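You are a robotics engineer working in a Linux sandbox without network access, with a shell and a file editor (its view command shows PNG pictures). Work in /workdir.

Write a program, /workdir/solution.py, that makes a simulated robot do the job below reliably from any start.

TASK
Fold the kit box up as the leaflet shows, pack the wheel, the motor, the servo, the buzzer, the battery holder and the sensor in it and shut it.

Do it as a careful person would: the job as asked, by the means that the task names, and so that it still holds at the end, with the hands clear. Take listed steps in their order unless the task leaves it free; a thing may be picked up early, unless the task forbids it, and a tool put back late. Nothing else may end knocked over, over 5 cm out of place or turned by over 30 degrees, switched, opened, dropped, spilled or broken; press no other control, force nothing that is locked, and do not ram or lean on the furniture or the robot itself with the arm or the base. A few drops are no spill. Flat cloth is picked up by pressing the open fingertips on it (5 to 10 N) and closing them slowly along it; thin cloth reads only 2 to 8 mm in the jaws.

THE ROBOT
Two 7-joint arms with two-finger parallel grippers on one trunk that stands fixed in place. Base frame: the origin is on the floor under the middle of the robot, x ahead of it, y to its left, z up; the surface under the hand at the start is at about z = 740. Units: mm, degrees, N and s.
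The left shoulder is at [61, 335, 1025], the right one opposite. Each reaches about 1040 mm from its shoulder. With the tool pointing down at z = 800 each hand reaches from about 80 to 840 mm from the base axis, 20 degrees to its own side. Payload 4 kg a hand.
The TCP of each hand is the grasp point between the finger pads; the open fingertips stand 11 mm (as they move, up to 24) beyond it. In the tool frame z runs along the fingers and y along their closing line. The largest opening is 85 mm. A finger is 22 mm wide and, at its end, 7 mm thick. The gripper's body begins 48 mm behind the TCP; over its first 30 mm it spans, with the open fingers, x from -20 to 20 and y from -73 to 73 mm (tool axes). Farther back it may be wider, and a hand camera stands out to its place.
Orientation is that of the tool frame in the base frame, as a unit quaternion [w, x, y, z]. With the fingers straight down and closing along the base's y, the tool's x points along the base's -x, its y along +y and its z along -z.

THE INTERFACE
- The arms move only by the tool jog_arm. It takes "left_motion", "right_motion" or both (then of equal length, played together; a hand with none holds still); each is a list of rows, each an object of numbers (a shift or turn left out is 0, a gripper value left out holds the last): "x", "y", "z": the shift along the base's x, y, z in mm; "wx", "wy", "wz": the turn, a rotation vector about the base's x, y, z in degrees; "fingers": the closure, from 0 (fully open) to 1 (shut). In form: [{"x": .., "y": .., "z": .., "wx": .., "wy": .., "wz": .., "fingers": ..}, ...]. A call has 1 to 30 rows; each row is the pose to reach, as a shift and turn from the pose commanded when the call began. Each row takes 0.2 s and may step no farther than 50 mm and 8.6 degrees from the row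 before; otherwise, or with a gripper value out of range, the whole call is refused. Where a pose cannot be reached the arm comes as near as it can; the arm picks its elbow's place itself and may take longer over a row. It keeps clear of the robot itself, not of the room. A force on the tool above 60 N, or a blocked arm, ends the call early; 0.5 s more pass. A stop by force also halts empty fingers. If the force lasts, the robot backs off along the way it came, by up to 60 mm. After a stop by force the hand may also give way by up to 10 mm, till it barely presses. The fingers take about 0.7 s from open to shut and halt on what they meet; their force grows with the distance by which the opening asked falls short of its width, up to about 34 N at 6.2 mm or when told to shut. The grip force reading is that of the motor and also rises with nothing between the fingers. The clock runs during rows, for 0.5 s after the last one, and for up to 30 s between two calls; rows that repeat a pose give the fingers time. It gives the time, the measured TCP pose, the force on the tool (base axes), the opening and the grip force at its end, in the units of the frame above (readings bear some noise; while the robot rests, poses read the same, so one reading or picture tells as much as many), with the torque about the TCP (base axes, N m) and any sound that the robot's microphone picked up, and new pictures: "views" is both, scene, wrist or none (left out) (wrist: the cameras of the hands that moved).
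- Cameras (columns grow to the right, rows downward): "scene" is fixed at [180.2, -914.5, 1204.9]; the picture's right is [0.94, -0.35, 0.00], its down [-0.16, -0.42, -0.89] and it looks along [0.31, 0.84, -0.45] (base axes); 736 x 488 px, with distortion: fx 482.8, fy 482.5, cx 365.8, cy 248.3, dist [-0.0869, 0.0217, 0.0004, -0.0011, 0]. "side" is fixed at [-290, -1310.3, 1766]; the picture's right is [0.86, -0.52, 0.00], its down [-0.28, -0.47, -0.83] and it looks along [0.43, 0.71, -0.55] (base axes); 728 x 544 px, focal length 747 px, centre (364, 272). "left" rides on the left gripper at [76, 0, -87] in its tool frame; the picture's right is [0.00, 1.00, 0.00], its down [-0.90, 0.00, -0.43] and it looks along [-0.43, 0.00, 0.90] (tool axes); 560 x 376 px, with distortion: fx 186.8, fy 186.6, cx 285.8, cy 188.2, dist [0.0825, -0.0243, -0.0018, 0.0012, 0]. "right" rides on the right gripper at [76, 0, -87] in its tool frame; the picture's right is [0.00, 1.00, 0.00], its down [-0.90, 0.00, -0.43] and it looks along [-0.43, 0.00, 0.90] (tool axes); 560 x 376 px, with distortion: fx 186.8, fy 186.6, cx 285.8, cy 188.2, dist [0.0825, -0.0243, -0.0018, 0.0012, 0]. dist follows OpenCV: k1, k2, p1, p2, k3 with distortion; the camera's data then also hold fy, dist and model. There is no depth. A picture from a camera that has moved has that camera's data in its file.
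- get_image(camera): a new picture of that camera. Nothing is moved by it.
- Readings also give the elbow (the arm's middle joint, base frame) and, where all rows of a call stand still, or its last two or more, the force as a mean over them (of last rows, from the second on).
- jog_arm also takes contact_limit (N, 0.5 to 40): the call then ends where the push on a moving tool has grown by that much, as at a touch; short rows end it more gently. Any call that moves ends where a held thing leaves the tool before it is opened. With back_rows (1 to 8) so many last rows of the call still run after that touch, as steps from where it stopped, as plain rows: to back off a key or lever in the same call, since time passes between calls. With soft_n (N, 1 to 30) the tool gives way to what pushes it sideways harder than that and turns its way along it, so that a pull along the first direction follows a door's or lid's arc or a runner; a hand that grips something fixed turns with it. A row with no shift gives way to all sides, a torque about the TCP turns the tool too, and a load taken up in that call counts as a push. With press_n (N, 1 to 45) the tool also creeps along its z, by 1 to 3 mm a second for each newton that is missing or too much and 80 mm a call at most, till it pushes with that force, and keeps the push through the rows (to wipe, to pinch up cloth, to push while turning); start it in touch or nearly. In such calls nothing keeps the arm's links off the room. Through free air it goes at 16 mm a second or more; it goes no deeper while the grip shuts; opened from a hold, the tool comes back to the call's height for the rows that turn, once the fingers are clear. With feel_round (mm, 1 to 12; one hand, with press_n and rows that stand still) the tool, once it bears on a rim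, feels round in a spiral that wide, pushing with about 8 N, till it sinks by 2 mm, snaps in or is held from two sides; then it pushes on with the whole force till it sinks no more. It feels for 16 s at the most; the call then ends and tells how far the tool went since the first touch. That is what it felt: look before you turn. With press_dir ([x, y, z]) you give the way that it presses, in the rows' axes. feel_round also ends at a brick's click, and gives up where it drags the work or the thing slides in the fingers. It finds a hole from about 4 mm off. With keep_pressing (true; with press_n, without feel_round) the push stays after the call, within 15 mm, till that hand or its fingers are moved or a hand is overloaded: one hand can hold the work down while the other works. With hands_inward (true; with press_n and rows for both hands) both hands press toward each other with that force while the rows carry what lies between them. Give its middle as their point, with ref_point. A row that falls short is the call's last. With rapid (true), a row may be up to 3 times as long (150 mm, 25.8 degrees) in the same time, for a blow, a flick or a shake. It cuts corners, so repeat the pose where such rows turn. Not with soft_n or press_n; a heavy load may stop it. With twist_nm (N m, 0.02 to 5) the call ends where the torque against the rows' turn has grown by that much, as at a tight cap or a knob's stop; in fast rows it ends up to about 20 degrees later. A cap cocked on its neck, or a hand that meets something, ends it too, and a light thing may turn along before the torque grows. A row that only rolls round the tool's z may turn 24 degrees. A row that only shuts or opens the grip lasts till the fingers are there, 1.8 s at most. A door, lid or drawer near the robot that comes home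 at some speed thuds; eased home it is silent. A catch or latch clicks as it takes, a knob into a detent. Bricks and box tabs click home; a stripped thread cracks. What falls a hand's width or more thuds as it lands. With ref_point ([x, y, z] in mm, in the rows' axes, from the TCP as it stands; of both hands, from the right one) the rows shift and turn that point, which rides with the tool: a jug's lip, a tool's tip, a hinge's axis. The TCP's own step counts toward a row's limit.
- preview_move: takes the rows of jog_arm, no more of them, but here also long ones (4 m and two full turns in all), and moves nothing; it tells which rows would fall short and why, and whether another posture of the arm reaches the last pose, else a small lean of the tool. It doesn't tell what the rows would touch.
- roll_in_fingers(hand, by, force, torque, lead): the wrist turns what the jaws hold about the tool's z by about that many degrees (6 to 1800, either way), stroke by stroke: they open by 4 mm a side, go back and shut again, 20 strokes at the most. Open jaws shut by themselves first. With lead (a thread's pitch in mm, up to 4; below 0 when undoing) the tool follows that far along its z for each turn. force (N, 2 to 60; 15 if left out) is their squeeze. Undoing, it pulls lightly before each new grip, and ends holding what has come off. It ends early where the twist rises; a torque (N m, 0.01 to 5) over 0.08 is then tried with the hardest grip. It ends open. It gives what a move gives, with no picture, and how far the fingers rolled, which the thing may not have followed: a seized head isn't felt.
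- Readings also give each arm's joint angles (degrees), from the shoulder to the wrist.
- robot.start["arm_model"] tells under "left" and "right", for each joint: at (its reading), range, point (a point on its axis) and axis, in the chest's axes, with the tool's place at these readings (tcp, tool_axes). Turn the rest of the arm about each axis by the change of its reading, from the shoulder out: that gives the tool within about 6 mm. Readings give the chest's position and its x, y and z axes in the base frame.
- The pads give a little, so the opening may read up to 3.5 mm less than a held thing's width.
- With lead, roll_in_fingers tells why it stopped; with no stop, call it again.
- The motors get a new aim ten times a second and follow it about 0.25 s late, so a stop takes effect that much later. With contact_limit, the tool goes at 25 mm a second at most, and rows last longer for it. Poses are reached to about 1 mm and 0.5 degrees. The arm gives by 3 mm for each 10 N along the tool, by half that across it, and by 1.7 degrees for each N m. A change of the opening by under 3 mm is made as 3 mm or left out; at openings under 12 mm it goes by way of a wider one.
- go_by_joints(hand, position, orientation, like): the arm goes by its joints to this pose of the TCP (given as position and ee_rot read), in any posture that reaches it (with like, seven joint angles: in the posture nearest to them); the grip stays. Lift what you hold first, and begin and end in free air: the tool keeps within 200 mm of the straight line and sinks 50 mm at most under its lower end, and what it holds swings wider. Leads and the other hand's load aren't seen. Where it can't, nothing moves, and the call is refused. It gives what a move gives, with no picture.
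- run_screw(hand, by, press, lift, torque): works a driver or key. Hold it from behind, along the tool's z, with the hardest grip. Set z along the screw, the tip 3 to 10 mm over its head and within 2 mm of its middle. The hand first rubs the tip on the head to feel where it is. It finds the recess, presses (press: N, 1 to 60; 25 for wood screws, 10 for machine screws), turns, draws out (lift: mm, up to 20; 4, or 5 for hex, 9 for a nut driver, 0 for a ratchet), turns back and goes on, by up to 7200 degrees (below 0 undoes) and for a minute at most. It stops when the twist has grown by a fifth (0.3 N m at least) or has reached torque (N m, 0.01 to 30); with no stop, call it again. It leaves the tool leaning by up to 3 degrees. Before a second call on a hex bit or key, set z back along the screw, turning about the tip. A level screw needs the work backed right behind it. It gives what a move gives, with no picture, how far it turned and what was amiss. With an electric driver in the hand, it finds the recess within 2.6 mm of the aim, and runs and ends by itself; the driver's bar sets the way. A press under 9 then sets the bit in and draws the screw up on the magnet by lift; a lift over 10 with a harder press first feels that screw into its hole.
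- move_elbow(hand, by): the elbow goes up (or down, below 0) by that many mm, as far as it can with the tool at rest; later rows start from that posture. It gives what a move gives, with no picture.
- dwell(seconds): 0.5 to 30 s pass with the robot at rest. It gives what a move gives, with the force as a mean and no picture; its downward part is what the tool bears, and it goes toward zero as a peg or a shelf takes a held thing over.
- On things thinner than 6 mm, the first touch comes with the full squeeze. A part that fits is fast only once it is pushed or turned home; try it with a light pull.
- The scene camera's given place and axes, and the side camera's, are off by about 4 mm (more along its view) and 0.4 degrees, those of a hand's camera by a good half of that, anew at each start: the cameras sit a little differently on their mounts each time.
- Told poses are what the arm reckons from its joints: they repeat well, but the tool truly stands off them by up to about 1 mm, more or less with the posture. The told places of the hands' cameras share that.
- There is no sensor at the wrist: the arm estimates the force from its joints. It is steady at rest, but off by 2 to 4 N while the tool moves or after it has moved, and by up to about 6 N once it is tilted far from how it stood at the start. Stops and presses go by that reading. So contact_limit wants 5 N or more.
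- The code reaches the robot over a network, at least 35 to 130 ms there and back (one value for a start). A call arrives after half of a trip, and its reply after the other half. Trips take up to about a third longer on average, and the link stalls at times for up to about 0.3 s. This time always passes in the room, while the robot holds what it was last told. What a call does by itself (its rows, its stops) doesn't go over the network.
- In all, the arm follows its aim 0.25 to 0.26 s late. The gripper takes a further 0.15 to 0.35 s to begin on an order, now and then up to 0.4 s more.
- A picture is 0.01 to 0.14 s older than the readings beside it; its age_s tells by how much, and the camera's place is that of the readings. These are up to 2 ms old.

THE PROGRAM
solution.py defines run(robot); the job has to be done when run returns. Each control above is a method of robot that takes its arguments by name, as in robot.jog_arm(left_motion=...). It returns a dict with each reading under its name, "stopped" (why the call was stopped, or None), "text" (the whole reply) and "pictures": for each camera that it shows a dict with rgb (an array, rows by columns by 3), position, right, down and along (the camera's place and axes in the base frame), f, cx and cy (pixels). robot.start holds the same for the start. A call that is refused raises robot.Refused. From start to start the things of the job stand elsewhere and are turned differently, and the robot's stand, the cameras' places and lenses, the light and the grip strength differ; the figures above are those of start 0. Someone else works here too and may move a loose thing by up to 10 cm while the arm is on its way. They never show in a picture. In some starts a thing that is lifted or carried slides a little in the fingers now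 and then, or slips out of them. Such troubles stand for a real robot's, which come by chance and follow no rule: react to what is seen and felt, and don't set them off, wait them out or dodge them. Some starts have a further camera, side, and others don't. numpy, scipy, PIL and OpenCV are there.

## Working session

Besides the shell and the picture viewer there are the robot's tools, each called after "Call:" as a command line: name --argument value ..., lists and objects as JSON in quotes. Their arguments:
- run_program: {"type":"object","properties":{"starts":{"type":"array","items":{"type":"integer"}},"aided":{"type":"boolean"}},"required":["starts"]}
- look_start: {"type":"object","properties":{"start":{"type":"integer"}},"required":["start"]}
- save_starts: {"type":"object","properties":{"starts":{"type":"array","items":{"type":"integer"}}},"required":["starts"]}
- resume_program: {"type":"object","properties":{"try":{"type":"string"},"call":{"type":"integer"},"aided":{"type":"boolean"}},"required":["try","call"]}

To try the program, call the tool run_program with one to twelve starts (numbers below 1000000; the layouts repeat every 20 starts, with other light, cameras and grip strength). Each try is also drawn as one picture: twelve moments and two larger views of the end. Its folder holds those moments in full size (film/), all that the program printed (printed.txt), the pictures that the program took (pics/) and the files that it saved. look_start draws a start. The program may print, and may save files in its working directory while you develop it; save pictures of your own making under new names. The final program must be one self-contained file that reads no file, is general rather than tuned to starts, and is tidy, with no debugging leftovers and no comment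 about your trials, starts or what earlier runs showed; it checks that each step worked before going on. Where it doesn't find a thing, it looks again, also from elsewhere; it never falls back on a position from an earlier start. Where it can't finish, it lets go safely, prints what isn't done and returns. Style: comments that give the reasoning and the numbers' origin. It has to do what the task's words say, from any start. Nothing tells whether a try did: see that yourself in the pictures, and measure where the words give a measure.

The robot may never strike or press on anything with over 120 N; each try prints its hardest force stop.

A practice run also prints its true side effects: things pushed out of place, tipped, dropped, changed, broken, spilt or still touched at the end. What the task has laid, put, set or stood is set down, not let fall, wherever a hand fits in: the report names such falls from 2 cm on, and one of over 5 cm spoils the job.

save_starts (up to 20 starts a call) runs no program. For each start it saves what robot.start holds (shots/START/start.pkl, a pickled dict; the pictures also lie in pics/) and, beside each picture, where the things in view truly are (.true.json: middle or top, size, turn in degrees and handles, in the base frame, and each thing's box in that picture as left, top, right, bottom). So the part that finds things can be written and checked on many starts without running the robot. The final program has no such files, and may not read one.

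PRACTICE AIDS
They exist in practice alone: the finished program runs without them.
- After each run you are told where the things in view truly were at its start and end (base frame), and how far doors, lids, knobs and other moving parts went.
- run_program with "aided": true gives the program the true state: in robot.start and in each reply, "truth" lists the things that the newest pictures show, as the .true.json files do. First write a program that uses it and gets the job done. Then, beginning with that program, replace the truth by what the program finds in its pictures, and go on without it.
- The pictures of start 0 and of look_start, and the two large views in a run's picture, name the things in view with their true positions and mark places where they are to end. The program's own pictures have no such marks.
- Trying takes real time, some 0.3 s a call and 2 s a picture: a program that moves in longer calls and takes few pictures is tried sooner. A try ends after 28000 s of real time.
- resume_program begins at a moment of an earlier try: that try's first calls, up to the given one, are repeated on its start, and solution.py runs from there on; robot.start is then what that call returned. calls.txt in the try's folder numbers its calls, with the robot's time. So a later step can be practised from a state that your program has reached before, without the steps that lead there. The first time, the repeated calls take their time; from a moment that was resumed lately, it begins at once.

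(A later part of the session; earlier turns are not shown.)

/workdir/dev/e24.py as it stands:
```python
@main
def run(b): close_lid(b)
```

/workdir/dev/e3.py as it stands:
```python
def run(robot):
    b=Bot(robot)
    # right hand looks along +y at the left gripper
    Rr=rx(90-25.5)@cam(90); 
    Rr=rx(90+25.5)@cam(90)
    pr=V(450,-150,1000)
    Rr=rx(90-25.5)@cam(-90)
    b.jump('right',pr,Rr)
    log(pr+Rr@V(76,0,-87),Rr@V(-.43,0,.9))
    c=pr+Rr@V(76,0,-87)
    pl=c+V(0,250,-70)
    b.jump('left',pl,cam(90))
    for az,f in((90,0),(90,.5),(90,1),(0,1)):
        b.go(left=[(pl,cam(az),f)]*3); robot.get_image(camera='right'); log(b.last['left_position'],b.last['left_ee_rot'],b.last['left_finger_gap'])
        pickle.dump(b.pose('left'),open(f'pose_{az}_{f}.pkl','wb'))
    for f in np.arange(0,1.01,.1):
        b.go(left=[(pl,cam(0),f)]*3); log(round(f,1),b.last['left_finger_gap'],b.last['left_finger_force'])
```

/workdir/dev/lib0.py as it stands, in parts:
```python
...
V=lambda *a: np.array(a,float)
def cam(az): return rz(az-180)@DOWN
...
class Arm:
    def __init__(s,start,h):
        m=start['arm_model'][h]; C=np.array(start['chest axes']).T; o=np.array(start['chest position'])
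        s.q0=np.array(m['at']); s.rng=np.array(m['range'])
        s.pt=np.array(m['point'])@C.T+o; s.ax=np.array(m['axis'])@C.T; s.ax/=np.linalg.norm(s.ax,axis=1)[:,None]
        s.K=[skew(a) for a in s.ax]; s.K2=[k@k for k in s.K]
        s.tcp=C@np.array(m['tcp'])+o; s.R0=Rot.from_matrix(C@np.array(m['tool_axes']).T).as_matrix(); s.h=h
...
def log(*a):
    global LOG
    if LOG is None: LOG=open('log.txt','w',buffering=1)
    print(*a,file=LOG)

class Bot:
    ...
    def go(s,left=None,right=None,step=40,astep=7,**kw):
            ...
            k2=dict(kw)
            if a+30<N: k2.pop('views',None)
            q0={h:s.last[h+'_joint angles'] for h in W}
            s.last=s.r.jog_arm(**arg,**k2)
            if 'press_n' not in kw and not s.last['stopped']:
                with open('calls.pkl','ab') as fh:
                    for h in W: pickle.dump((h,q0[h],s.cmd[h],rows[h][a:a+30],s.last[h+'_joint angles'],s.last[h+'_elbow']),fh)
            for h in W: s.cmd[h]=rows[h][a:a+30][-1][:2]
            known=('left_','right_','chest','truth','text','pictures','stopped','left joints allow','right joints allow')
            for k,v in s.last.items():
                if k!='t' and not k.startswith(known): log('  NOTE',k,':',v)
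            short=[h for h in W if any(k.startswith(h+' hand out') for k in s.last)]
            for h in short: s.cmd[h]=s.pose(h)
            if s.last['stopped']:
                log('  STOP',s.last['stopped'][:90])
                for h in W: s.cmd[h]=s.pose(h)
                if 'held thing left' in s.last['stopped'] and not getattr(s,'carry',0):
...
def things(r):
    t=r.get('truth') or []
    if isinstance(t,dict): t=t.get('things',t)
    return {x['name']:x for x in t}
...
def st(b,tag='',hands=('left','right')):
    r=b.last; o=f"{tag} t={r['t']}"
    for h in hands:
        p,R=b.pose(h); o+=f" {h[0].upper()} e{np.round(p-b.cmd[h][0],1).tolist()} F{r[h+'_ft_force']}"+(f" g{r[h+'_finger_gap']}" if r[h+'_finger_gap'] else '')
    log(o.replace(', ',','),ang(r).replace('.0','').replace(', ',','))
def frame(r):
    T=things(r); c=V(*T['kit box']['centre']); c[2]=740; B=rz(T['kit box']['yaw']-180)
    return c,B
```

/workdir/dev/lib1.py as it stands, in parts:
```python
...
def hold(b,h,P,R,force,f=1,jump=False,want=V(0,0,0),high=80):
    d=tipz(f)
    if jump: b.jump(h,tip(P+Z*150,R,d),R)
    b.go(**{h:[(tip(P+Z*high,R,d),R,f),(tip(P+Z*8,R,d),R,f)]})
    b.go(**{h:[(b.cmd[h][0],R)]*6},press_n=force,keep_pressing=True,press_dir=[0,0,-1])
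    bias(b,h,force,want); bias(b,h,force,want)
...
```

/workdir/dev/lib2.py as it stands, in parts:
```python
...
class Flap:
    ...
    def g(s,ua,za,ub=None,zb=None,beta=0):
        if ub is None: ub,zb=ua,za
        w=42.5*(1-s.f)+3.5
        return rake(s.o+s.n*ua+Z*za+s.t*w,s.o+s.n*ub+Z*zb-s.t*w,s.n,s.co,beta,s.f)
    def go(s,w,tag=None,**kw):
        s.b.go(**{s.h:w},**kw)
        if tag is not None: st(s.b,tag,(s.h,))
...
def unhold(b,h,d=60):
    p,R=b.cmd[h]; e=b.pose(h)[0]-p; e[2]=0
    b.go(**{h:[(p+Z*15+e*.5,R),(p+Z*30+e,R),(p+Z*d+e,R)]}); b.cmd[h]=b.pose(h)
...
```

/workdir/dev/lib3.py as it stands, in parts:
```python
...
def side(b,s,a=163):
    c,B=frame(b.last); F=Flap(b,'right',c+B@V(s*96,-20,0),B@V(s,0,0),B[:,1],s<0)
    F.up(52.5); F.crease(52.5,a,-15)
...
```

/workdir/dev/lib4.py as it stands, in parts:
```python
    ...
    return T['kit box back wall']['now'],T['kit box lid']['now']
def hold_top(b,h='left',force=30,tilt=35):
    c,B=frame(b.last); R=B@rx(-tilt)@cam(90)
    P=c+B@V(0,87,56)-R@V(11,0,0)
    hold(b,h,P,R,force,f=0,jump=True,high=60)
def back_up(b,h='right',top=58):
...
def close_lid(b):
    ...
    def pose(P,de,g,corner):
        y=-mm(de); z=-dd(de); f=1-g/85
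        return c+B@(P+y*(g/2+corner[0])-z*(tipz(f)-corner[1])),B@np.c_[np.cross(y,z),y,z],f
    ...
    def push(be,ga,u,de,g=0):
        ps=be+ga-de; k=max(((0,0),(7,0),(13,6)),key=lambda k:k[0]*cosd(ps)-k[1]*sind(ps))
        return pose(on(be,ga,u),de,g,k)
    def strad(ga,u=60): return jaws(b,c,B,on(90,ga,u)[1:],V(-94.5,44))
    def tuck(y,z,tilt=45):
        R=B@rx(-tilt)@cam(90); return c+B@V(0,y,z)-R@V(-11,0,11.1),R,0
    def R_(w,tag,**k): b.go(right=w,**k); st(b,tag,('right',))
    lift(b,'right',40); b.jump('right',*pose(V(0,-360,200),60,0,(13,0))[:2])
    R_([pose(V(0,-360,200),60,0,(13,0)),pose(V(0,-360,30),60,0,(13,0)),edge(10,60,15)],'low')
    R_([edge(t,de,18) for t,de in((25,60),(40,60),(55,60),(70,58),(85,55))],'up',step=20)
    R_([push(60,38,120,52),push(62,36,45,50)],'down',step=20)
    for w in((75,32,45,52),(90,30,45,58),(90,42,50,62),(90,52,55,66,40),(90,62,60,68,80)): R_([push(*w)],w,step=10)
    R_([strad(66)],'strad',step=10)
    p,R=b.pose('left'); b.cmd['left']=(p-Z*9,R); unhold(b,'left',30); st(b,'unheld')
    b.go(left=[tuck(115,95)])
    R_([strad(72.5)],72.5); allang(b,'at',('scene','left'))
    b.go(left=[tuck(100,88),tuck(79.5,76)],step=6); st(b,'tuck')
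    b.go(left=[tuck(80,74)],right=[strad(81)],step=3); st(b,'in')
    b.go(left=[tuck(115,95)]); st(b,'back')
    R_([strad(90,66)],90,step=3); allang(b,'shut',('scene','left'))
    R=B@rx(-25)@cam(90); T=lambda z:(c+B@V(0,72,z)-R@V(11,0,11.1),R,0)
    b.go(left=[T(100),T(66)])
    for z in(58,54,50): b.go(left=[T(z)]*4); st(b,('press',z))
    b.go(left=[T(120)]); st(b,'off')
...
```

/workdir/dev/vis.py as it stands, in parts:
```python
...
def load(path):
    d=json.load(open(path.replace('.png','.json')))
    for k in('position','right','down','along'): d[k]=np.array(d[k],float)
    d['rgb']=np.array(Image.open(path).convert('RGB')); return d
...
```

View /workdir/runs/042_start4/film.png

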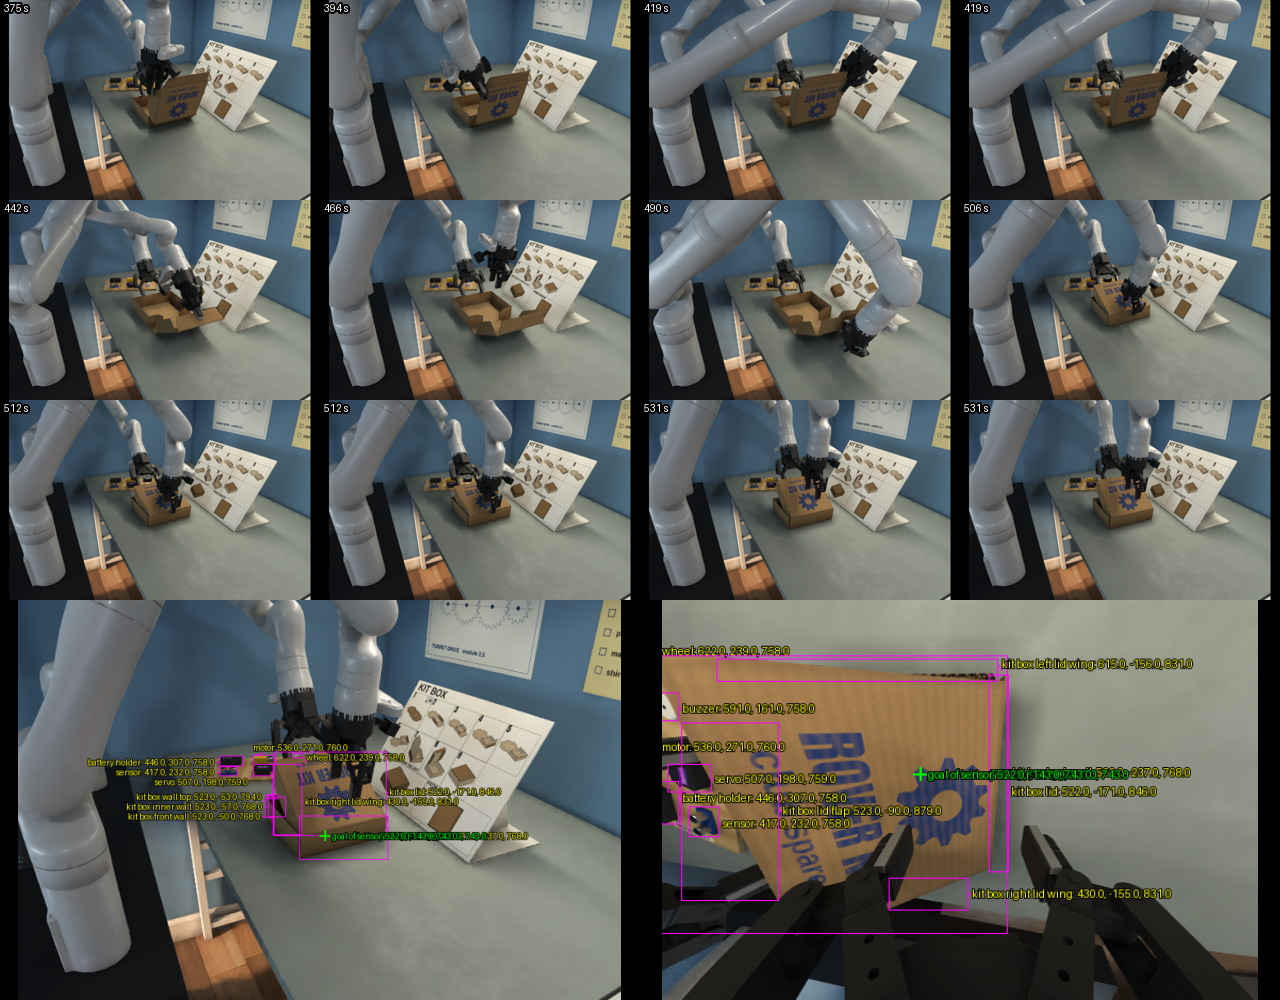

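```bash
cd /workdir && python3 - <<'EOF'
s=open('dev/lib4.py').read()
a=s.index("    for w in((75,32,45,52)"); b=s.index("    R_([strad(72.5)]")
s=s[:a]+'''    for w in((75,32,45,52),(90,30,45,58),(90,42,50,62),(90,50,55,66,40)): R_([push(*w)],w,step=10)
    p,R=b.pose('left'); e=B@V(0,1,0); b.cmd['left']=(p-Z*9,R)
    b.go(left=[(p-Z*5,R),(p,R),(p+Z*4,R),(p+Z*10+e*20,R),(p+Z*25+e*60,R)]); st(b,'unheld')
    R_([push(90,62,60,68,80),strad(66)],'strad',step=10)
    b.go(left=[tuck(120,92)])
'''+s[b:]
open('dev/lib4.py','w').write(s)
EOF
./mk dev/lib0.py dev/lib1.py dev/lib2.py dev/lib3.py dev/lib4.py dev/e24.py
```

```text
(no output)
```

Call:
resume_program --try "runs/041_start4" --call 207 --aided true

```text
start 4: the program ran to its end; ended at 530 s after 31 calls; force stops 0; side effects: kit box lid is still touched; picture: runs/043_start4/film.png
truly, at the start (base frame, mm): kit box middle [517.0, -138.0, 741.0], turned 178.0 degrees; wheel middle [622.0, 239.0, 758.0], turned -112.0 degrees; kit box inside top [517.0, -140.0, 743.0], turned 178.0 degrees; motor middle [536.0, 271.0, 760.0], turned -20.0 degrees; servo middle [507.0, 198.0, 759.0], turned -25.0 degrees; buzzer middle [591.0, 161.0, 758.0], turned -27.0 degrees; battery holder middle [446.0, 307.0, 758.0], turned -24.0 degrees; sensor middle [417.0, 232.0, 758.0], turned -19.0 degrees; goods board middle [513.0, 237.0, 744.0], turned -112.0 degrees; kit box right side middle [394.0, -134.0, 741.0], turned to 0.0 degrees (shut 90.0, open 0.0); kit box right front ear middle [398.0, -17.0, 741.0], turned to -0.0 degrees (shut 90.0, open 0.0); kit box front wall middle [521.0, -20.0, 741.0], turned to -0.0 degrees (shut 90.0, open 0.0); kit box wall top middle [522.0, 10.0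, 741.0], turned to -0.0 degrees (shut 90.0, open 0.0); kit box inner wall middle [523.0, 40.0, 741.0], turned to -0.0 degrees (shut 90.0, open 0.0); kit box right back ear middle [391.0, -252.0, 741.0], turned to 0.0 degrees (shut 90.0, open 0.0); kit box back wall middle [514.0, -256.0, 741.0], turned to -0.0 degrees (shut 90.0, open 0.0)
truly, at the end (base frame, mm): kit box middle [518.0, 9.0, 742.0], turned -180.0 degrees; wheel middle [622.0, 239.0, 758.0], turned -112.0 degrees; kit box inside top [518.0, 7.0, 743.0], turned -180.0 degrees; motor middle [536.0, 271.0, 760.0], turned -20.0 degrees; servo middle [507.0, 198.0, 759.0], turned -25.0 degrees; buzzer middle [591.0, 161.0, 758.0], turned -27.0 degrees; battery holder middle [446.0, 307.0, 758.0], turned -24.0 degrees; sensor middle [417.0, 232.0, 758.0], turned -19.0 degrees; kit box lid middle [518.0, -144.0, 861.0], turned to 30.8 degrees (shut 90.0, open 0.0); kit box lid flap middle [518.0, -152.0, 959.0], turned to 63.1 degrees (shut 90.0, open 0.0); kit box back wall middle [518.0, -102.0, 760.0], turned to 43.5 degrees (shut 90.0, open 0.0); kit box left lid wing middle [611.0, -125.0, 870.0], turned to 88.4 degrees (shut 90.0, open 0.0); kit box right lid wing middle [426.0, -125.0, 870.0], turned to 89.5 degrees (shut 90.0, open 0.0); kit box left back ear middle [586.0, -81.0, 768.0], turned to 86.5 degrees (shut 90.0, open 0.0); kit box right back ear middle [451.0, -81.0, 768.0], turned to 86.5 degrees (shut 90.0, open 0.0); kit box left side middle [615.0, 9.0, 768.0], turned to 89.8 degrees (shut 90.0, open 0.0)
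truly, parts that move: kit box right side turns from 90 (shut) to 0 (open) degrees: 0 at the start, 0 to 89.8 on the way, 89.8 at the end; kit box right front ear turns from 90 (shut) to 0 (open) degrees: -0 at the start, -0 to 89.6 on the way, 89.6 at the end; kit box front wall turns from 90 (shut) to 0 (open) degrees: -0 at the start, -0 to 89.5 on the way, 89.5 at the end; kit box wall top turns from 90 (shut) to 0 (open) degrees: -0 at the start, -0 to 95 on the way, 94.9 at the end; kit box inner wall turns from 90 (shut) to 0 (open) degrees: -0 at the start, -0 to 84.3 on the way, 84.3 at the end; kit box right back ear turns from 90 (shut) to 0 (open) degrees: 0 at the start, 0 to 89.4 on the way, 86.5 at the end; kit box back wall turns from 90 (shut) to 0 (open) degrees: -0 at the start, -0 to 90.4 on the way, 43.5 at the end; kit box left side turns from 90 (shut) to 0 (open) degrees: 89.8 at the start, 89.8 to 89.8 on the way, 89.8 at the end
```

```bash
cd /workdir && ./lg 230 | sed 's/LS=90 //;s/RS=90 //;s/FW=90 //;s/WT=9[45] //;s/IW=8[45] //;s/.B=[89]. //g' | tail -n +9; tail -3 runs/043_start4/calls.txt
```

```text
(90,42,50,62) t=498.9 R e[-0.2,-0.8,0.2] F[-0.2,-1.2,-0.8] RF=90 BW=87 LID=45 box[523,-134,742] 179
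(90,50,55,66,40) t=499.9 R e[0.3,-0.3,0.2] F[-0.5,0.9,-0.4] g39.6 RF=90 BW=90 LID=48 FL=63 box[523,-134,742] 179
unheld t=501.9 L e[-3.5,5.0,-11.8] F[0.7,-0.5,-0.2] g85.1 R e[0.7,-0.2,-0.3] F[-0.4,2.0,-1.7] g40.0 RF=90 BW=52 LID=34 LW=88 RW=90 box[520,-48,742] 180
strad t=503.4 R e[0.1,0.6,-0.6] F[0.1,1.2,0.1] g67.1 RF=90 BW=49 LID=33 box[519,-29,742] 180
72.5 t=505.5 R e[0.8,-0.4,-1.1] F[-0.3,1.4,-1.2] g67.1 RF=90 BW=48 LID=32 box[519,-19,742] 180
at RF=90 BW=48 LID=32 box[519,-19,742] 180
tuck t=507.8 L e[-3.4,3.8,-12.0] F[1.1,0.0,-0.3] g85.1 R e[0.9,-0.4,-1.1] F[-0.3,1.5,-1.3] g67.1 BW=48 LID=32 box[519,-19,742] 180
in t=508.9 L e[-2.8,4.4,-12.0] F[0.9,-0.6,0.0] g85.1 R e[1.3,-0.0,-0.2] F[-1.0,-0.4,0.0] g64.4 BW=47 LID=32 box[518,-10,742] 180
back t=509.9 L e[-3.1,4.4,-11.5] F[1.2,-0.6,-1.7] g85.1 R e[1.1,-0.2,-0.4] F[-1.0,-0.5,0.0] g64.4 RF=90 BW=47 LID=32 box[518,-10,742] 180
90 t=511.8 R e[0.4,0.1,-0.6] F[0.0,1.5,-2.1] g69.1 BW=47 LID=32 box[518,7,742] -180
shut BW=47 LID=32 box[518,7,742] -180
('press',58) t=515.0 L e[-3.4,4.4,-11.7] F[-0.7,0.9,-0.5] g85.1 R e[-0.2,0.4,0.1] F[-1.4,1.3,-1.0] g69.1 BW=47 LID=32 LW=88 RW=90 box[518,8,742] -180
('press',54) t=516.4 L e[-3.4,4.3,-11.4] F[-1.0,-0.3,-0.5] g85.1 R e[-0.2,0.4,0.1] F[-1.4,1.2,-1.1] g69.1 BW=47 LID=32 LW=88 RW=90 box[518,8,742] -180
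('press',50) t=517.8 L e[-3.3,4.5,-11.6] F[-1.3,-0.6,-0.1] g85.1 R e[-0.2,0.4,0.1] F[-1.4,1.2,-1.1] g69.1 BW=47 LID=32 LW=88 RW=90 box[518,8,742] -180
off t=519.5 L e[-3.1,4.5,-12.0] F[-0.5,-0.1,0.3] g85.1 R e[-0.2,0.4,0.1] F[-0.9,1.3,-0.9] g69.1 BW=47 LID=32 LW=88 RW=90 FL=63 box[518,8,742] -180
end BW=44 LID=31 LW=88 RW=90 FL=63 box[518,9,742] -180
236 529.7 s get_image
237 529.8 s get_image
238 529.8 s get_image
```

```bash
cd /workdir && python3 - <<'EOF'
s=open('dev/lib4.py').read()
a=s.index("    for w in((75,32,45,52)"); b=s.index("    R_([strad(72.5)]")
s=s[:a]+'''    for w in((75,32,45,52),(90,30,45,58),(90,42,50,62),(90,50,55,66,40),(90,62,60,68,80)): R_([push(*w)],w,step=10)
    R_([strad(66)],'strad',step=10)
    p,R=b.pose('left'); e=B@V(0,1,0); p0=b.cmd['left'][0]; d=p-p0
    b.go(left=[(p0+Z*8,R),(p0+Z*15+d*V(.5,.5,0),R),(p0+Z*22+d*V(1,1,0),R)]); b.cmd['left']=b.pose('left'); st(b,'unheld')
    log('lifted',b.pose('left')[0]-p)
    b.go(left=[tuck(125,80),tuck(120,92)]); st(b,'out')
'''+s[b:]
s=s.replace("def tuck(y,z,tilt=45)","def tuck(y,z,tilt=48)")
s=s.replace("def hold_top(b,h='left',force=30,tilt=35):","def hold_top(b,h='left',force=30,tilt=35,jump=True):").replace("hold(b,h,P,R,force,f=0,jump=True,high=60)","hold(b,h,P,R,force,f=0,jump=jump,high=60)")
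open('dev/lib4.py','w').write(s)
EOF
cat > dev/e24.py <<'EOF'
@main
def run(b):
    p,R=b.pose('left'); b.cmd['left']=(p-Z*10,R); unhold(b,'left',50); st(b,'un')
    hold_top(b,tilt=48,force=25,jump=False)
    close_lid(b)
EOF
./mk dev/lib0.py dev/lib1.py dev/lib2.py dev/lib3.py dev/lib4.py dev/e24.py
```

```text
(no output)
```

Call:
resume_program --try "runs/041_start4" --call 207 --aided true

```text
start 4: the program ran to its end; ended at 536 s after 37 calls; force stops 0; side effects: none; picture: runs/044_start4/film.png
truly, at the start (base frame, mm): kit box middle [517.0, -138.0, 741.0], turned 178.0 degrees; wheel middle [622.0, 239.0, 758.0], turned -112.0 degrees; kit box inside top [517.0, -140.0, 743.0], turned 178.0 degrees; motor middle [536.0, 271.0, 760.0], turned -20.0 degrees; servo middle [507.0, 198.0, 759.0], turned -25.0 degrees; buzzer middle [591.0, 161.0, 758.0], turned -27.0 degrees; battery holder middle [446.0, 307.0, 758.0], turned -24.0 degrees; sensor middle [417.0, 232.0, 758.0], turned -19.0 degrees; goods board middle [513.0, 237.0, 744.0], turned -112.0 degrees; kit box right side middle [394.0, -134.0, 741.0], turned to 0.0 degrees (shut 90.0, open 0.0); kit box right front ear middle [398.0, -17.0, 741.0], turned to -0.0 degrees (shut 90.0, open 0.0); kit box front wall middle [521.0, -20.0, 741.0], turned to -0.0 degrees (shut 90.0, open 0.0); kit box wall top middle [522.0, 10.0, 741.0], turned to -0.0 degrees (shut 90.0, open 0.0); kit box inner wall middle [523.0, 40.0, 741.0], turned to -0.0 degrees (shut 90.0, open 0.0); kit box right back ear middle [391.0, -252.0, 741.0], turned to 0.0 degrees (shut 90.0, open 0.0); kit box back wall middle [514.0, -256.0, 741.0], turned to -0.0 degrees (shut 90.0, open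 0.0)
truly, at the end (base frame, mm): kit box middle [520.0, -121.0, 741.0], turned 180.0 degrees; wheel middle [622.0, 239.0, 758.0], turned -112.0 degrees; kit box inside top [520.0, -123.0, 743.0], turned 180.0 degrees; motor middle [536.0, 271.0, 760.0], turned -20.0 degrees; servo middle [507.0, 198.0, 759.0], turned -25.0 degrees; buzzer middle [591.0, 161.0, 758.0], turned -27.0 degrees; battery holder middle [446.0, 307.0, 758.0], turned -24.0 degrees; sensor middle [417.0, 232.0, 758.0], turned -19.0 degrees; kit box wall top middle [521.0, -33.0, 794.0], turned to 94.6 degrees (shut 90.0, open 0.0); kit box lid middle [520.0, -128.0, 791.0], turned to 94.4 degrees (shut 90.0, open 0.0); kit box inner wall middle [521.0, -36.0, 768.0], turned to 84.6 degrees (shut 90.0, open 0.0); kit box lid flap middle [521.0, -41.0, 766.0], turned to 85.4 degrees (shut 90.0, open 0.0); kit box front wall middle [521.0, -29.0, 768.0], turned to 89.5 degrees (shut 90.0, open 0.0); kit box back wall middle [520.0, -214.0, 768.0], turned to 87.7 degrees (shut 90.0, open 0.0); kit box left front ear middle [588.0, -33.0, 768.0], turned to 89.6 degrees (shut 90.0, open 0.0); kit box right back ear middle [452.0, -209.0, 768.0], turned to 89.5 degrees (shut 90.0, open 0.0)
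truly, parts that move: kit box right side turns from 90 (shut) to 0 (open) degrees: 0 at the start, 0 to 89.8 on the way, 89.8 at the end; kit box right front ear turns from 90 (shut) to 0 (open) degrees: -0 at the start, -0 to 90.8 on the way, 89.6 at the end; kit box front wall turns from 90 (shut) to 0 (open) degrees: -0 at the start, -0 to 90.5 on the way, 89.5 at the end; kit box wall top turns from 90 (shut) to 0 (open) degrees: -0 at the start, -0 to 95 on the way, 94.6 at the end; kit box inner wall turns from 90 (shut) to 0 (open) degrees: -0 at the start, -0 to 85 on the way, 84.6 at the end; kit box right back ear turns from 90 (shut) to 0 (open) degrees: 0 at the start, 0 to 90 on the way, 89.5 at the end; kit box back wall turns from 90 (shut) to 0 (open) degrees: -0 at the start, -0 to 90.5 on the way, 87.7 at the end; kit box left side turns from 90 (shut) to 0 (open) degrees: 89.8 at the start, 89.8 to 89.8 on the way, 89.8 at the end
```

```bash
cd /workdir && ./lg 230 | sed 's/LS=90 //;s/RS=90 //;s/FW=90 //;s/WT=9[45] //;s/IW=8[45] //;s/[LR][BF]=[89]. //g' | tail -n +3; tail -3 runs/044_start4/calls.txt
```

```text
un t=476.9 L e[0.0,0.0,0.0] F[0.0,-1.0,0.0] g85.1 R e[0.3,-0.1,-0.1] F[-0.4,0.8,-2.0] g85.1 FL=63 box[520,-129,742] -180
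hold t=481.4 L e[2.4,-3.7,-9.0] F[-0.1,1.8,24.3] g85.7 FL=63 box[520,-129,741] 180
hold t=482.6 L e[2.0,-3.8,-9.0] F[0.5,0.4,25.2] g85.7 FL=63 box[520,-129,741] 180
jump right [-36.  42.  -0.  70. -24.  87.  42.] [-36.9, 41.8, -1.2, 70.0, -23.0, 87.4, 40.7] None
low t=497.1 R e[-0.1,0.0,-0.4] F[-1.1,2.3,-1.1] LID=23 FL=63 box[520,-129,741] 180
up t=500.7 R e[0.4,-0.1,-0.1] F[1.9,0.6,-0.1] LID=41 LW=88 RW=90 FL=63 box[520,-129,742] 180
down t=502.7 R e[0.3,-0.6,-0.3] F[0.0,-1.4,0.9] BW=56 LID=43 LW=88 RW=90 box[520,-129,742] 180
(75,32,45,52) t=503.6 R e[0.0,-0.8,-0.2] F[-0.1,-1.1,-0.2] BW=68 LID=43 LW=88 RW=90 box[520,-129,742] 180
(90,30,45,58) t=504.8 R e[0.4,-0.5,0.1] F[-0.8,0.1,-1.8] BW=80 LID=45 box[520,-129,742] 180
(90,42,50,62) t=505.9 R e[0.0,-0.8,0.3] F[-1.5,-0.6,0.0] BW=86 LID=46 box[520,-129,741] 180
(90,50,55,66,40) t=507.6 R e[0.1,0.1,0.2] F[0.2,-0.8,1.3] g40.0 BW=90 LID=48 FL=63 box[520,-129,741] 180
(90,62,60,68,80) t=508.8 R e[-0.7,-0.1,-0.3] F[-0.6,-0.5,1.2] g80.5 BW=90 LID=60 FL=63 box[520,-129,741] 180
strad t=509.8 R e[0.1,0.6,0.3] F[1.3,-0.2,-0.7] g67.7 BW=90 LID=64 FL=63 box[520,-129,741] 180
unheld t=510.9 L e[0.0,0.0,0.0] F[0.8,1.4,-1.7] g85.1 R e[0.4,0.4,0.5] F[1.6,-0.2,0.4] g67.7 BW=90 LID=64 FL=64 box[521,-128,741] 180
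lifted [0.2 0.1 5.3]
out t=512.3 L e[0.0,0.1,0.9] F[0.3,-0.1,-1.1] g85.1 R e[0.4,0.7,-0.1] F[1.4,0.4,-0.6] g67.7 BW=90 LID=64 FL=64 box[521,-128,741] 180
72.5 t=513.0 R e[-0.2,-0.3,-0.3] F[0.4,0.2,-0.7] g67.7 BW=90 LID=70 FL=64 box[520,-127,741] 180
at BW=90 LID=70 FL=64 box[520,-127,741] 180
tuck t=515.4 L e[0.3,-0.1,0.9] F[1.9,2.3,-0.8] g85.1 R e[-0.3,-0.2,-0.4] F[0.1,-0.9,-1.1] g67.1 BW=90 LID=71 FL=99 box[520,-128,741] 180
in t=516.9 L e[-0.5,-0.7,0.4] F[1.0,1.5,-1.7] g85.1 R e[0.3,0.1,1.6] F[-0.6,-0.4,4.4] g65.5 BW=87 LID=81 FL=93 box[521,-128,741] 180
back t=517.9 L e[-0.6,-0.4,0.5] F[-0.4,0.5,-1.6] g85.1 R e[0.5,-0.3,0.7] F[-0.3,-0.9,3.1] g64.8 BW=87 LID=82 FL=92 box[521,-127,741] 180
90 t=519.0 R e[-0.2,0.3,-0.0] F[-2.1,-1.2,1.7] g70.0 BW=88 LID=90 FL=90 box[520,-121,741] 180
shut BW=89 LID=90 FL=90 box[520,-121,741] 180
('press',58) t=522.3 L e[0.0,-1.0,0.7] F[0.8,1.0,-1.1] g85.1 R e[-0.3,0.3,-0.4] F[-1.9,-0.4,0.8] g70.0 BW=88 LID=92 FL=88 box[520,-121,741] 180
('press',54) t=523.7 L e[0.1,-0.9,0.6] F[1.2,1.6,-0.7] g85.1 R e[-0.3,0.4,-0.9] F[-2.0,0.0,-0.5] g70.0 BW=88 LID=93 FL=87 box[520,-121,741] 180
('press',50) t=525.1 L e[-0.1,-0.3,0.5] F[1.1,1.6,-0.6] g85.1 R e[-0.3,0.4,-0.8] F[-2.0,0.1,-0.5] g70.0 BW=88 LID=94 FL=85 box[520,-121,741] 180
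off t=526.1 L e[0.3,-0.4,0.3] F[0.2,1.0,-0.4] g85.1 R e[-0.2,0.4,-0.9] F[-1.7,0.2,-0.6] g70.0 BW=88 LID=94 FL=85 box[520,-121,741] 180
end BW=88 LID=94 FL=85 box[520,-121,741] 180
242 536.1 s get_image
243 536.2 s get_image
244 536.2 s get_image
```

View /workdir/runs/044_start4/film.png

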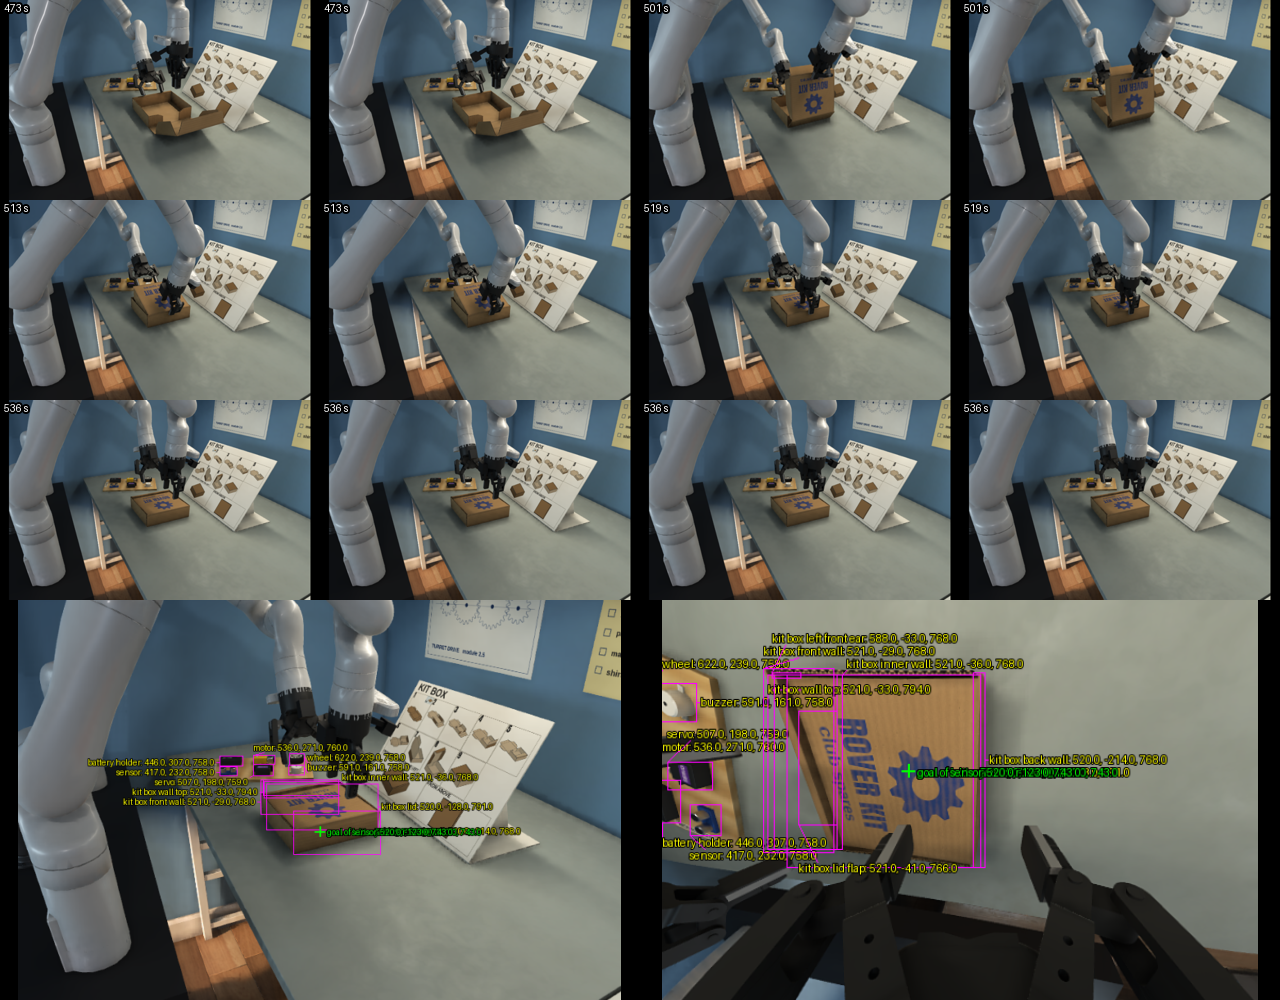

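```bash
cd /workdir && cat dev/vis.py && ls shots/0 shots/0/pics && python3 - <<'EOF'
import json,glob,numpy as np
for s in range(20):
    T={}
    for f in sorted(glob.glob(f'shots/{s}/pics/*.true.json')):
        t=json.load(open(f)); t=t.get('things',t) if isinstance(t,dict) else t
        for x in t: T[x['name']]=x
    if s==0: print(list(T)); print(T['kit box']); print(T['wheel'])
    k=T['kit box']; g=T.get('goods board'); lf=[v for n,v in T.items() if 'leaf' in n]
    print(s,k['centre'][:2],round((k['yaw']-180+180)%360-180),'board',g and (g['centre'][:2],g['yaw']),'leaf',[(l['centre'],l['yaw']) for l in lf],'side' if glob.glob(f'shots/{s}/pics/*side.png') else '')
EOF
```

```text
import numpy as np, cv2, json
from PIL import Image
def load(path):
    d=json.load(open(path.replace('.png','.json')))
    for k in('position','right','down','along'): d[k]=np.array(d[k],float)
    d['rgb']=np.array(Image.open(path).convert('RGB')); return d
def project(pic,P):
    P=np.asarray(P,float)-pic['position']
    z=P@pic['along']; x=P@pic['right']/z; y=P@pic['down']/z
    k1,k2,p1,p2,k3=pic.get('dist',[0]*5)
    r2=x*x+y*y; s=1+k1*r2+k2*r2**2+k3*r2**3
    xd=x*s+2*p1*x*y+p2*(r2+2*x*x); yd=y*s+p1*(r2+2*y*y)+2*p2*x*y
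    u=pic['f']*xd+pic['cx']; v=pic.get('fy',pic['f'])*yd+pic['cy']
    bad=(z<=0)|(r2>3.3)
    return np.where(bad,-1e4,u),np.where(bad,-1e4,v)
def ortho(pic,o,ex,ey,w,h,res):
    """image: col along ex, row along ey, centred on o"""
    a,b=np.meshgrid((np.arange(int(w*res))-w*res/2+.5)/res,(np.arange(int(h*res))-h*res/2+.5)/res)
    P=np.asarray(o,float)+a[...,None]*np.asarray(ex,float)+b[...,None]*np.asarray(ey,float)
    u,v=project(pic,P)
    return cv2.remap(pic['rgb'],u.astype('f4'),v.astype('f4'),cv2.INTER_CUBIC)
shots/0:
pics
start.pkl

shots/0/pics:
000_left.json
000_left.png
000_left.true.json
000_right.json
000_right.png
000_right.true.json
000_scene.json
000_scene.png
000_scene.true.json
000_side.json
000_side.png
000_side.true.json
['kit box', 'wheel', 'kit box inside', 'motor', 'servo', 'buzzer', 'battery holder', 'sensor', 'kit box right front ear', 'kit box front wall', 'kit box wall top', 'goods board', 'kit box right side', 'kit box inner wall', 'kit box left front ear', 'kit box right back ear']
{'name': 'kit box', 'centre': [449.0, -160.0, 741.0], 'size': [193.0, 183.0, 3.0], 'yaw': 172.0, 'tilt': 0, 'foot_top_z': [740.0, 743.0], 'box': [326, 285, 437, 350]}
{'name': 'wheel', 'centre': [654.0, 232.0, 758.0], 'size': [50.0, 50.0, 18.0], 'yaw': -114.0, 'tilt': 0, 'foot_top_z': [749.0, 767.0], 'box': [359, 208, 377, 222]}
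0 [449.0, -160.0] -8 board ([545.0, 233.0], -114.0) leaf [] side
1 [423.0, -122.0] -18 board None leaf [] side
2 [467.0, -45.0] -15 board None leaf [] side
3 [512.0, -100.0] 13 board ([506.0, 289.0], 89.0) leaf [] side
4 [517.0, -138.0] -2 board ([513.0, 237.0], -112.0) leaf [] side
5 [447.0, -119.0] -7 board ([488.0, 213.0], -94.0) leaf [] side
6 [454.0, -112.0] 22 board ([542.0, 246.0], 157.0) leaf [] side
7 [488.0, -133.0] 18 board ([479.0, 282.0], 168.0) leaf [] side
8 [527.0, -113.0] 5 board ([522.0, 272.0], 69.0) leaf [] side
9 [462.0, -133.0] -5 board None leaf [([750.0, -75.0, 873.0], -96.0)] side
10 [521.0, -98.0] -1 board ([514.0, 237.0], -77.0) leaf [] side
11 [477.0, -133.0] -21 board ([551.0, 284.0], 130.0) leaf [] side
12 [398.0, -117.0] 0 board None leaf [([702.0, -98.0, 873.0], -80.0)] side
13 [454.0, -43.0] -19 board None leaf [] side
14 [441.0, -39.0] 7 board ([460.0, 377.0], -144.0) leaf [] side
15 [412.0, -80.0] 16 board ([418.0, 225.0], -90.0) leaf [] side
16 [382.0, -95.0] -12 board None leaf [] side
17 [458.0, -98.0] 1 board None leaf [] side
18 [376.0, -79.0] 1 board None leaf [] side
19 [419.0, -126.0] 12 board ([429.0, 273.0], -16.0) leaf [] side
```

```bash
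cd /workdir && python3 - <<'EOF'
import cv2,numpy as np
I=[cv2.resize(cv2.imread(f'shots/{s}/pics/000_scene.png'),(320,212),interpolation=cv2.INTER_AREA) for s in range(20)]
for s,i in enumerate(I): cv2.putText(i,str(s),(4,16),0,.55,(0,255,255),2)
cv2.imwrite('v/m.png',np.vstack([np.hstack(I[r*4:r*4+4]) for r in range(5)]))
import pickle
for s in range(20):
    d=pickle.load(open(f'shots/{s}/start.pkl','rb')); print(s,d['left_position'],d['right_position'],d['left_ee_rot'],d['chest position'],np.round(d['pictures']['scene']['position']),d['pictures']['left']['rgb'].shape,round(d['pictures']['left']['f']))
EOF
```

```text
0 [487.9, 394.0, 998.5] [374.1, -41.1, 1027.7] [0.0, -0.001, 1.0, 0.0] [0.1, 0.1, 1024.6] [ 180. -914. 1205.] (376, 560, 3) 187
1 [427.9, 420.3, 1072.3] [373.9, -35.4, 1023.9] [0.0, 0.0, 1.0, 0.0] [-0.1, 0.1, 1024.9] [ 861. -846. 1220.] (376, 560, 3) 187
2 [500.9, 426.1, 1053.6] [376.4, -5.5, 980.7] [0.0, 0.001, 1.0, 0.001] [-0.0, -0.0, 1024.7] [  11. -809. 1077.] (376, 560, 3) 187
3 [491.9, 372.2, 1015.8] [536.5, -86.0, 976.7] [0.0, 0.0, 1.0, 0.0] [0.1, -0.0, 1024.8] [ -28. -818. 1260.] (376, 560, 3) 187
4 [535.4, 325.6, 1001.0] [450.7, -90.2, 1059.8] [0.0, 0.0, 1.0, 0.0] [0.1, -0.0, 1024.8] [ 135. -898. 1219.] (376, 560, 3) 187
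5 [461.1, 286.5, 1053.3] [454.3, -68.3, 1054.5] [0.0, -0.001, 1.0, -0.002] [-0.1, 0.0, 1024.7] [  14. -795. 1257.] (376, 560, 3) 187
6 [489.3, 386.6, 1059.3] [376.0, -6.9, 1016.7] [0.0, 0.0, 1.0, 0.0] [-0.0, 0.2, 1024.6] [  70. -853. 1256.] (376, 560, 3) 187
7 [409.4, 407.3, 1009.2] [376.0, -3.9, 991.9] [0.0, 0.0, 1.0, 0.0] [-0.1, -0.1, 1024.7] [ -28. -882. 1176.] (376, 560, 3) 187
8 [476.6, 406.6, 1035.6] [448.7, -101.5, 1042.8] [-0.001, 0.001, 1.0, 0.0] [0.1, -0.2, 1024.9] [ 374. -970. 1090.] (376, 560, 3) 187
9 [466.0, 419.4, 1052.2] [536.1, -88.3, 1020.0] [0.0, 0.0, 1.0, 0.0] [-0.1, 0.1, 1024.7] [ 521. -920. 1258.] (376, 560, 3) 187
10 [469.8, 401.9, 1055.2] [372.8, -53.1, 1040.5] [0.0, 0.001, 1.0, 0.0] [-0.0, -0.1, 1024.7] [ -10. -770. 1161.] (376, 560, 3) 187
11 [470.7, 414.6, 978.9] [374.5, -37.9, 1061.8] [0.001, -0.001, 1.0, 0.0] [-0.0, 0.0, 1024.8] [ 108. -837. 1273.] (376, 560, 3) 187
12 [463.2, 422.6, 1076.8] [537.2, -81.5, 1010.8] [0.001, 0.0, 1.0, 0.0] [0.2, 0.0, 1024.7] [   81. -1631.  1381.] (376, 560, 3) 187
13 [420.4, 464.7, 1079.1] [371.7, 55.8, 985.6] [0.0, 0.0, 1.0, -0.001] [0.0, -0.0, 1024.9] [ 108. -785. 1208.] (376, 560, 3) 187
14 [438.5, 448.4, 1046.8] [370.6, 64.1, 973.9] [0.001, 0.0, 1.0, 0.001] [-0.0, -0.2, 1024.8] [ 621. -894. 1041.] (376, 560, 3) 187
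15 [393.3, 375.5, 1004.7] [373.5, -44.4, 1046.2] [0.0, 0.0, 1.0, 0.0] [0.0, 0.0, 1024.7] [ 250. -961. 1122.] (376, 560, 3) 187
16 [489.1, 392.2, 1051.1] [375.2, -21.1, 1018.4] [0.0, 0.0, 1.0, 0.001] [0.1, 0.1, 1024.7] [  271. -1253.  1297.] (376, 560, 3) 187
17 [441.9, 396.8, 1071.2] [452.0, -85.1, 1039.6] [0.001, 0.001, 1.0, 0.0] [-0.2, -0.2, 1024.7] [  89. -883. 1036.] (376, 560, 3) 187
18 [468.0, 416.6, 1069.7] [375.6, -23.0, 994.2] [0.001, 0.002, 1.0, 0.001] [0.1, 0.1, 1024.8] [ 441. -907. 1106.] (376, 560, 3) 187
19 [490.8, 390.5, 983.2] [373.6, -43.4, 1081.0] [0.0, -0.001, 1.0, 0.0] [0.1, -0.0, 1024.8] [ 172. -958. 1172.] (376, 560, 3) 187
```

View /workdir/v/m.png

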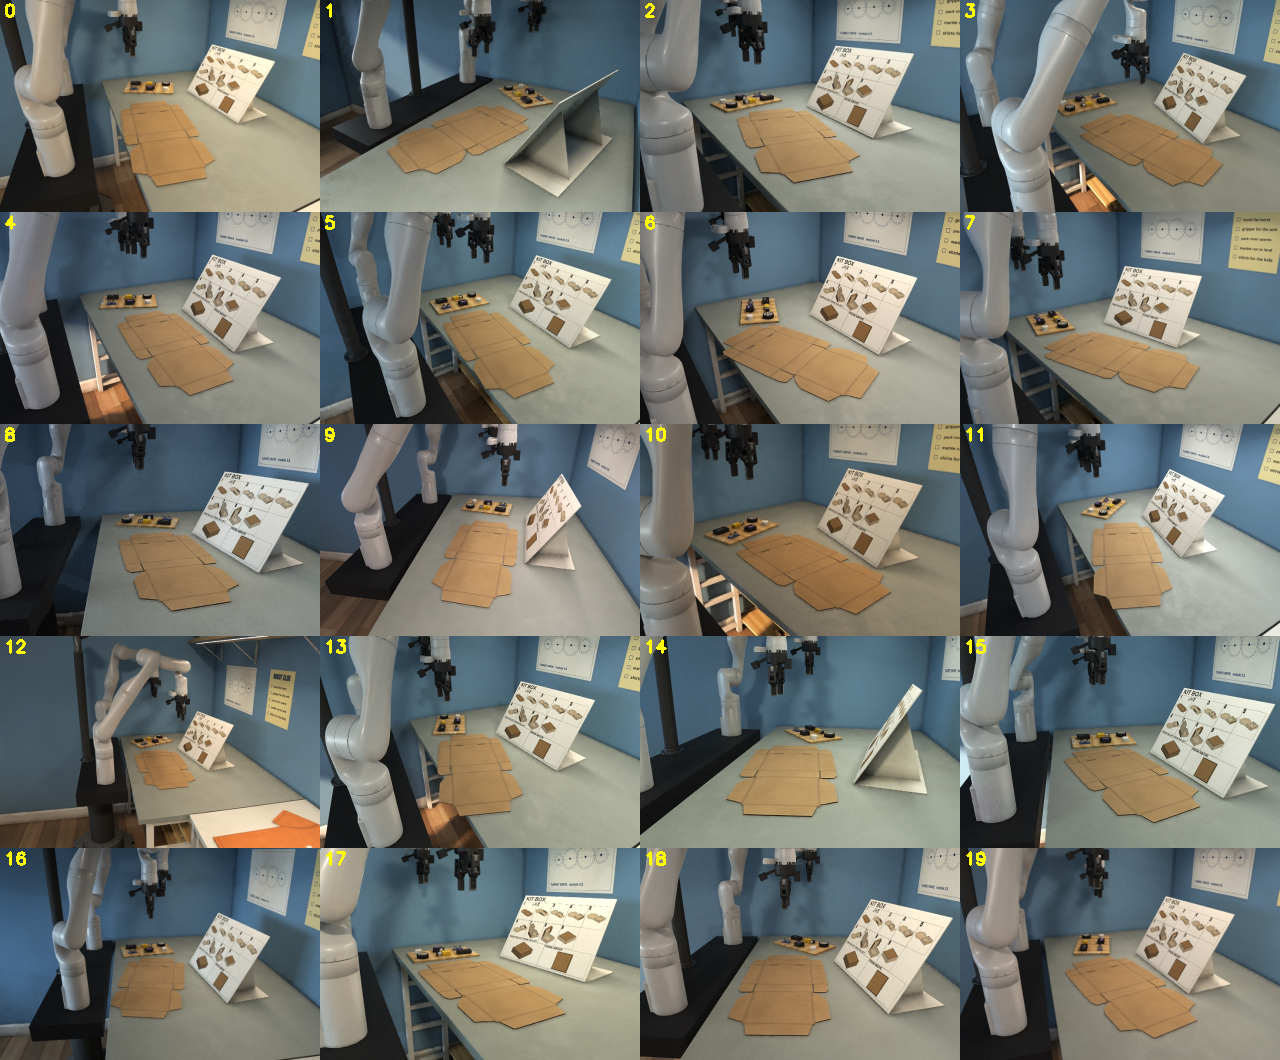

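```bash
cd /workdir && cat > dev/e25.py <<'EOF'
@main
def run(b):
    import time
    c,B=frame(b.last); W=lambda x,y,z: c+B@V(x,y,z); T=things(b.last); t0=time.time()
    def shot(h):
        r=b.r.get_image(camera=h); T.update(things(r))
    for az in(180,90,0,-90):
        b.go(right=[(W(0,-110,170),cam(az))],step=48,astep=8.5); b.go(right=[b.cmd['right']]); shot('right')
    b.go(right=[(W(0,-330,250),cam(-90))],step=48)
    for az in(-180,-90,0,90):
        b.go(left=[(W(0,50,170),cam(az))],step=48,astep=8.5); b.go(left=[b.cmd['left']]); shot('left')
    G=[V(*T[k]['centre']) for k in('wheel','motor','servo','buzzer','battery holder','sensor')]; m=np.mean(G,0)
    for az in(90,0):
        b.go(left=[(m+Z*130,cam(az))],step=48,astep=8.5); b.go(left=[b.cmd['left']]); shot('left')
    for g in G[:3]:
        b.go(left=[(g+Z*60,cam(-90))],step=48,astep=8.5); b.go(left=[b.cmd['left']]); shot('left')
    b.go(left=[(m+Z*200,cam(-180))],step=48,astep=8.5); b.go(left=[b.cmd['left']]); shot('left')
    json.dump(T,open('T.json','w')); log(t0,time.time(),list(T))
EOF
./mk dev/lib0.py dev/lib1.py dev/e25.py
```

```text
(no output)
```

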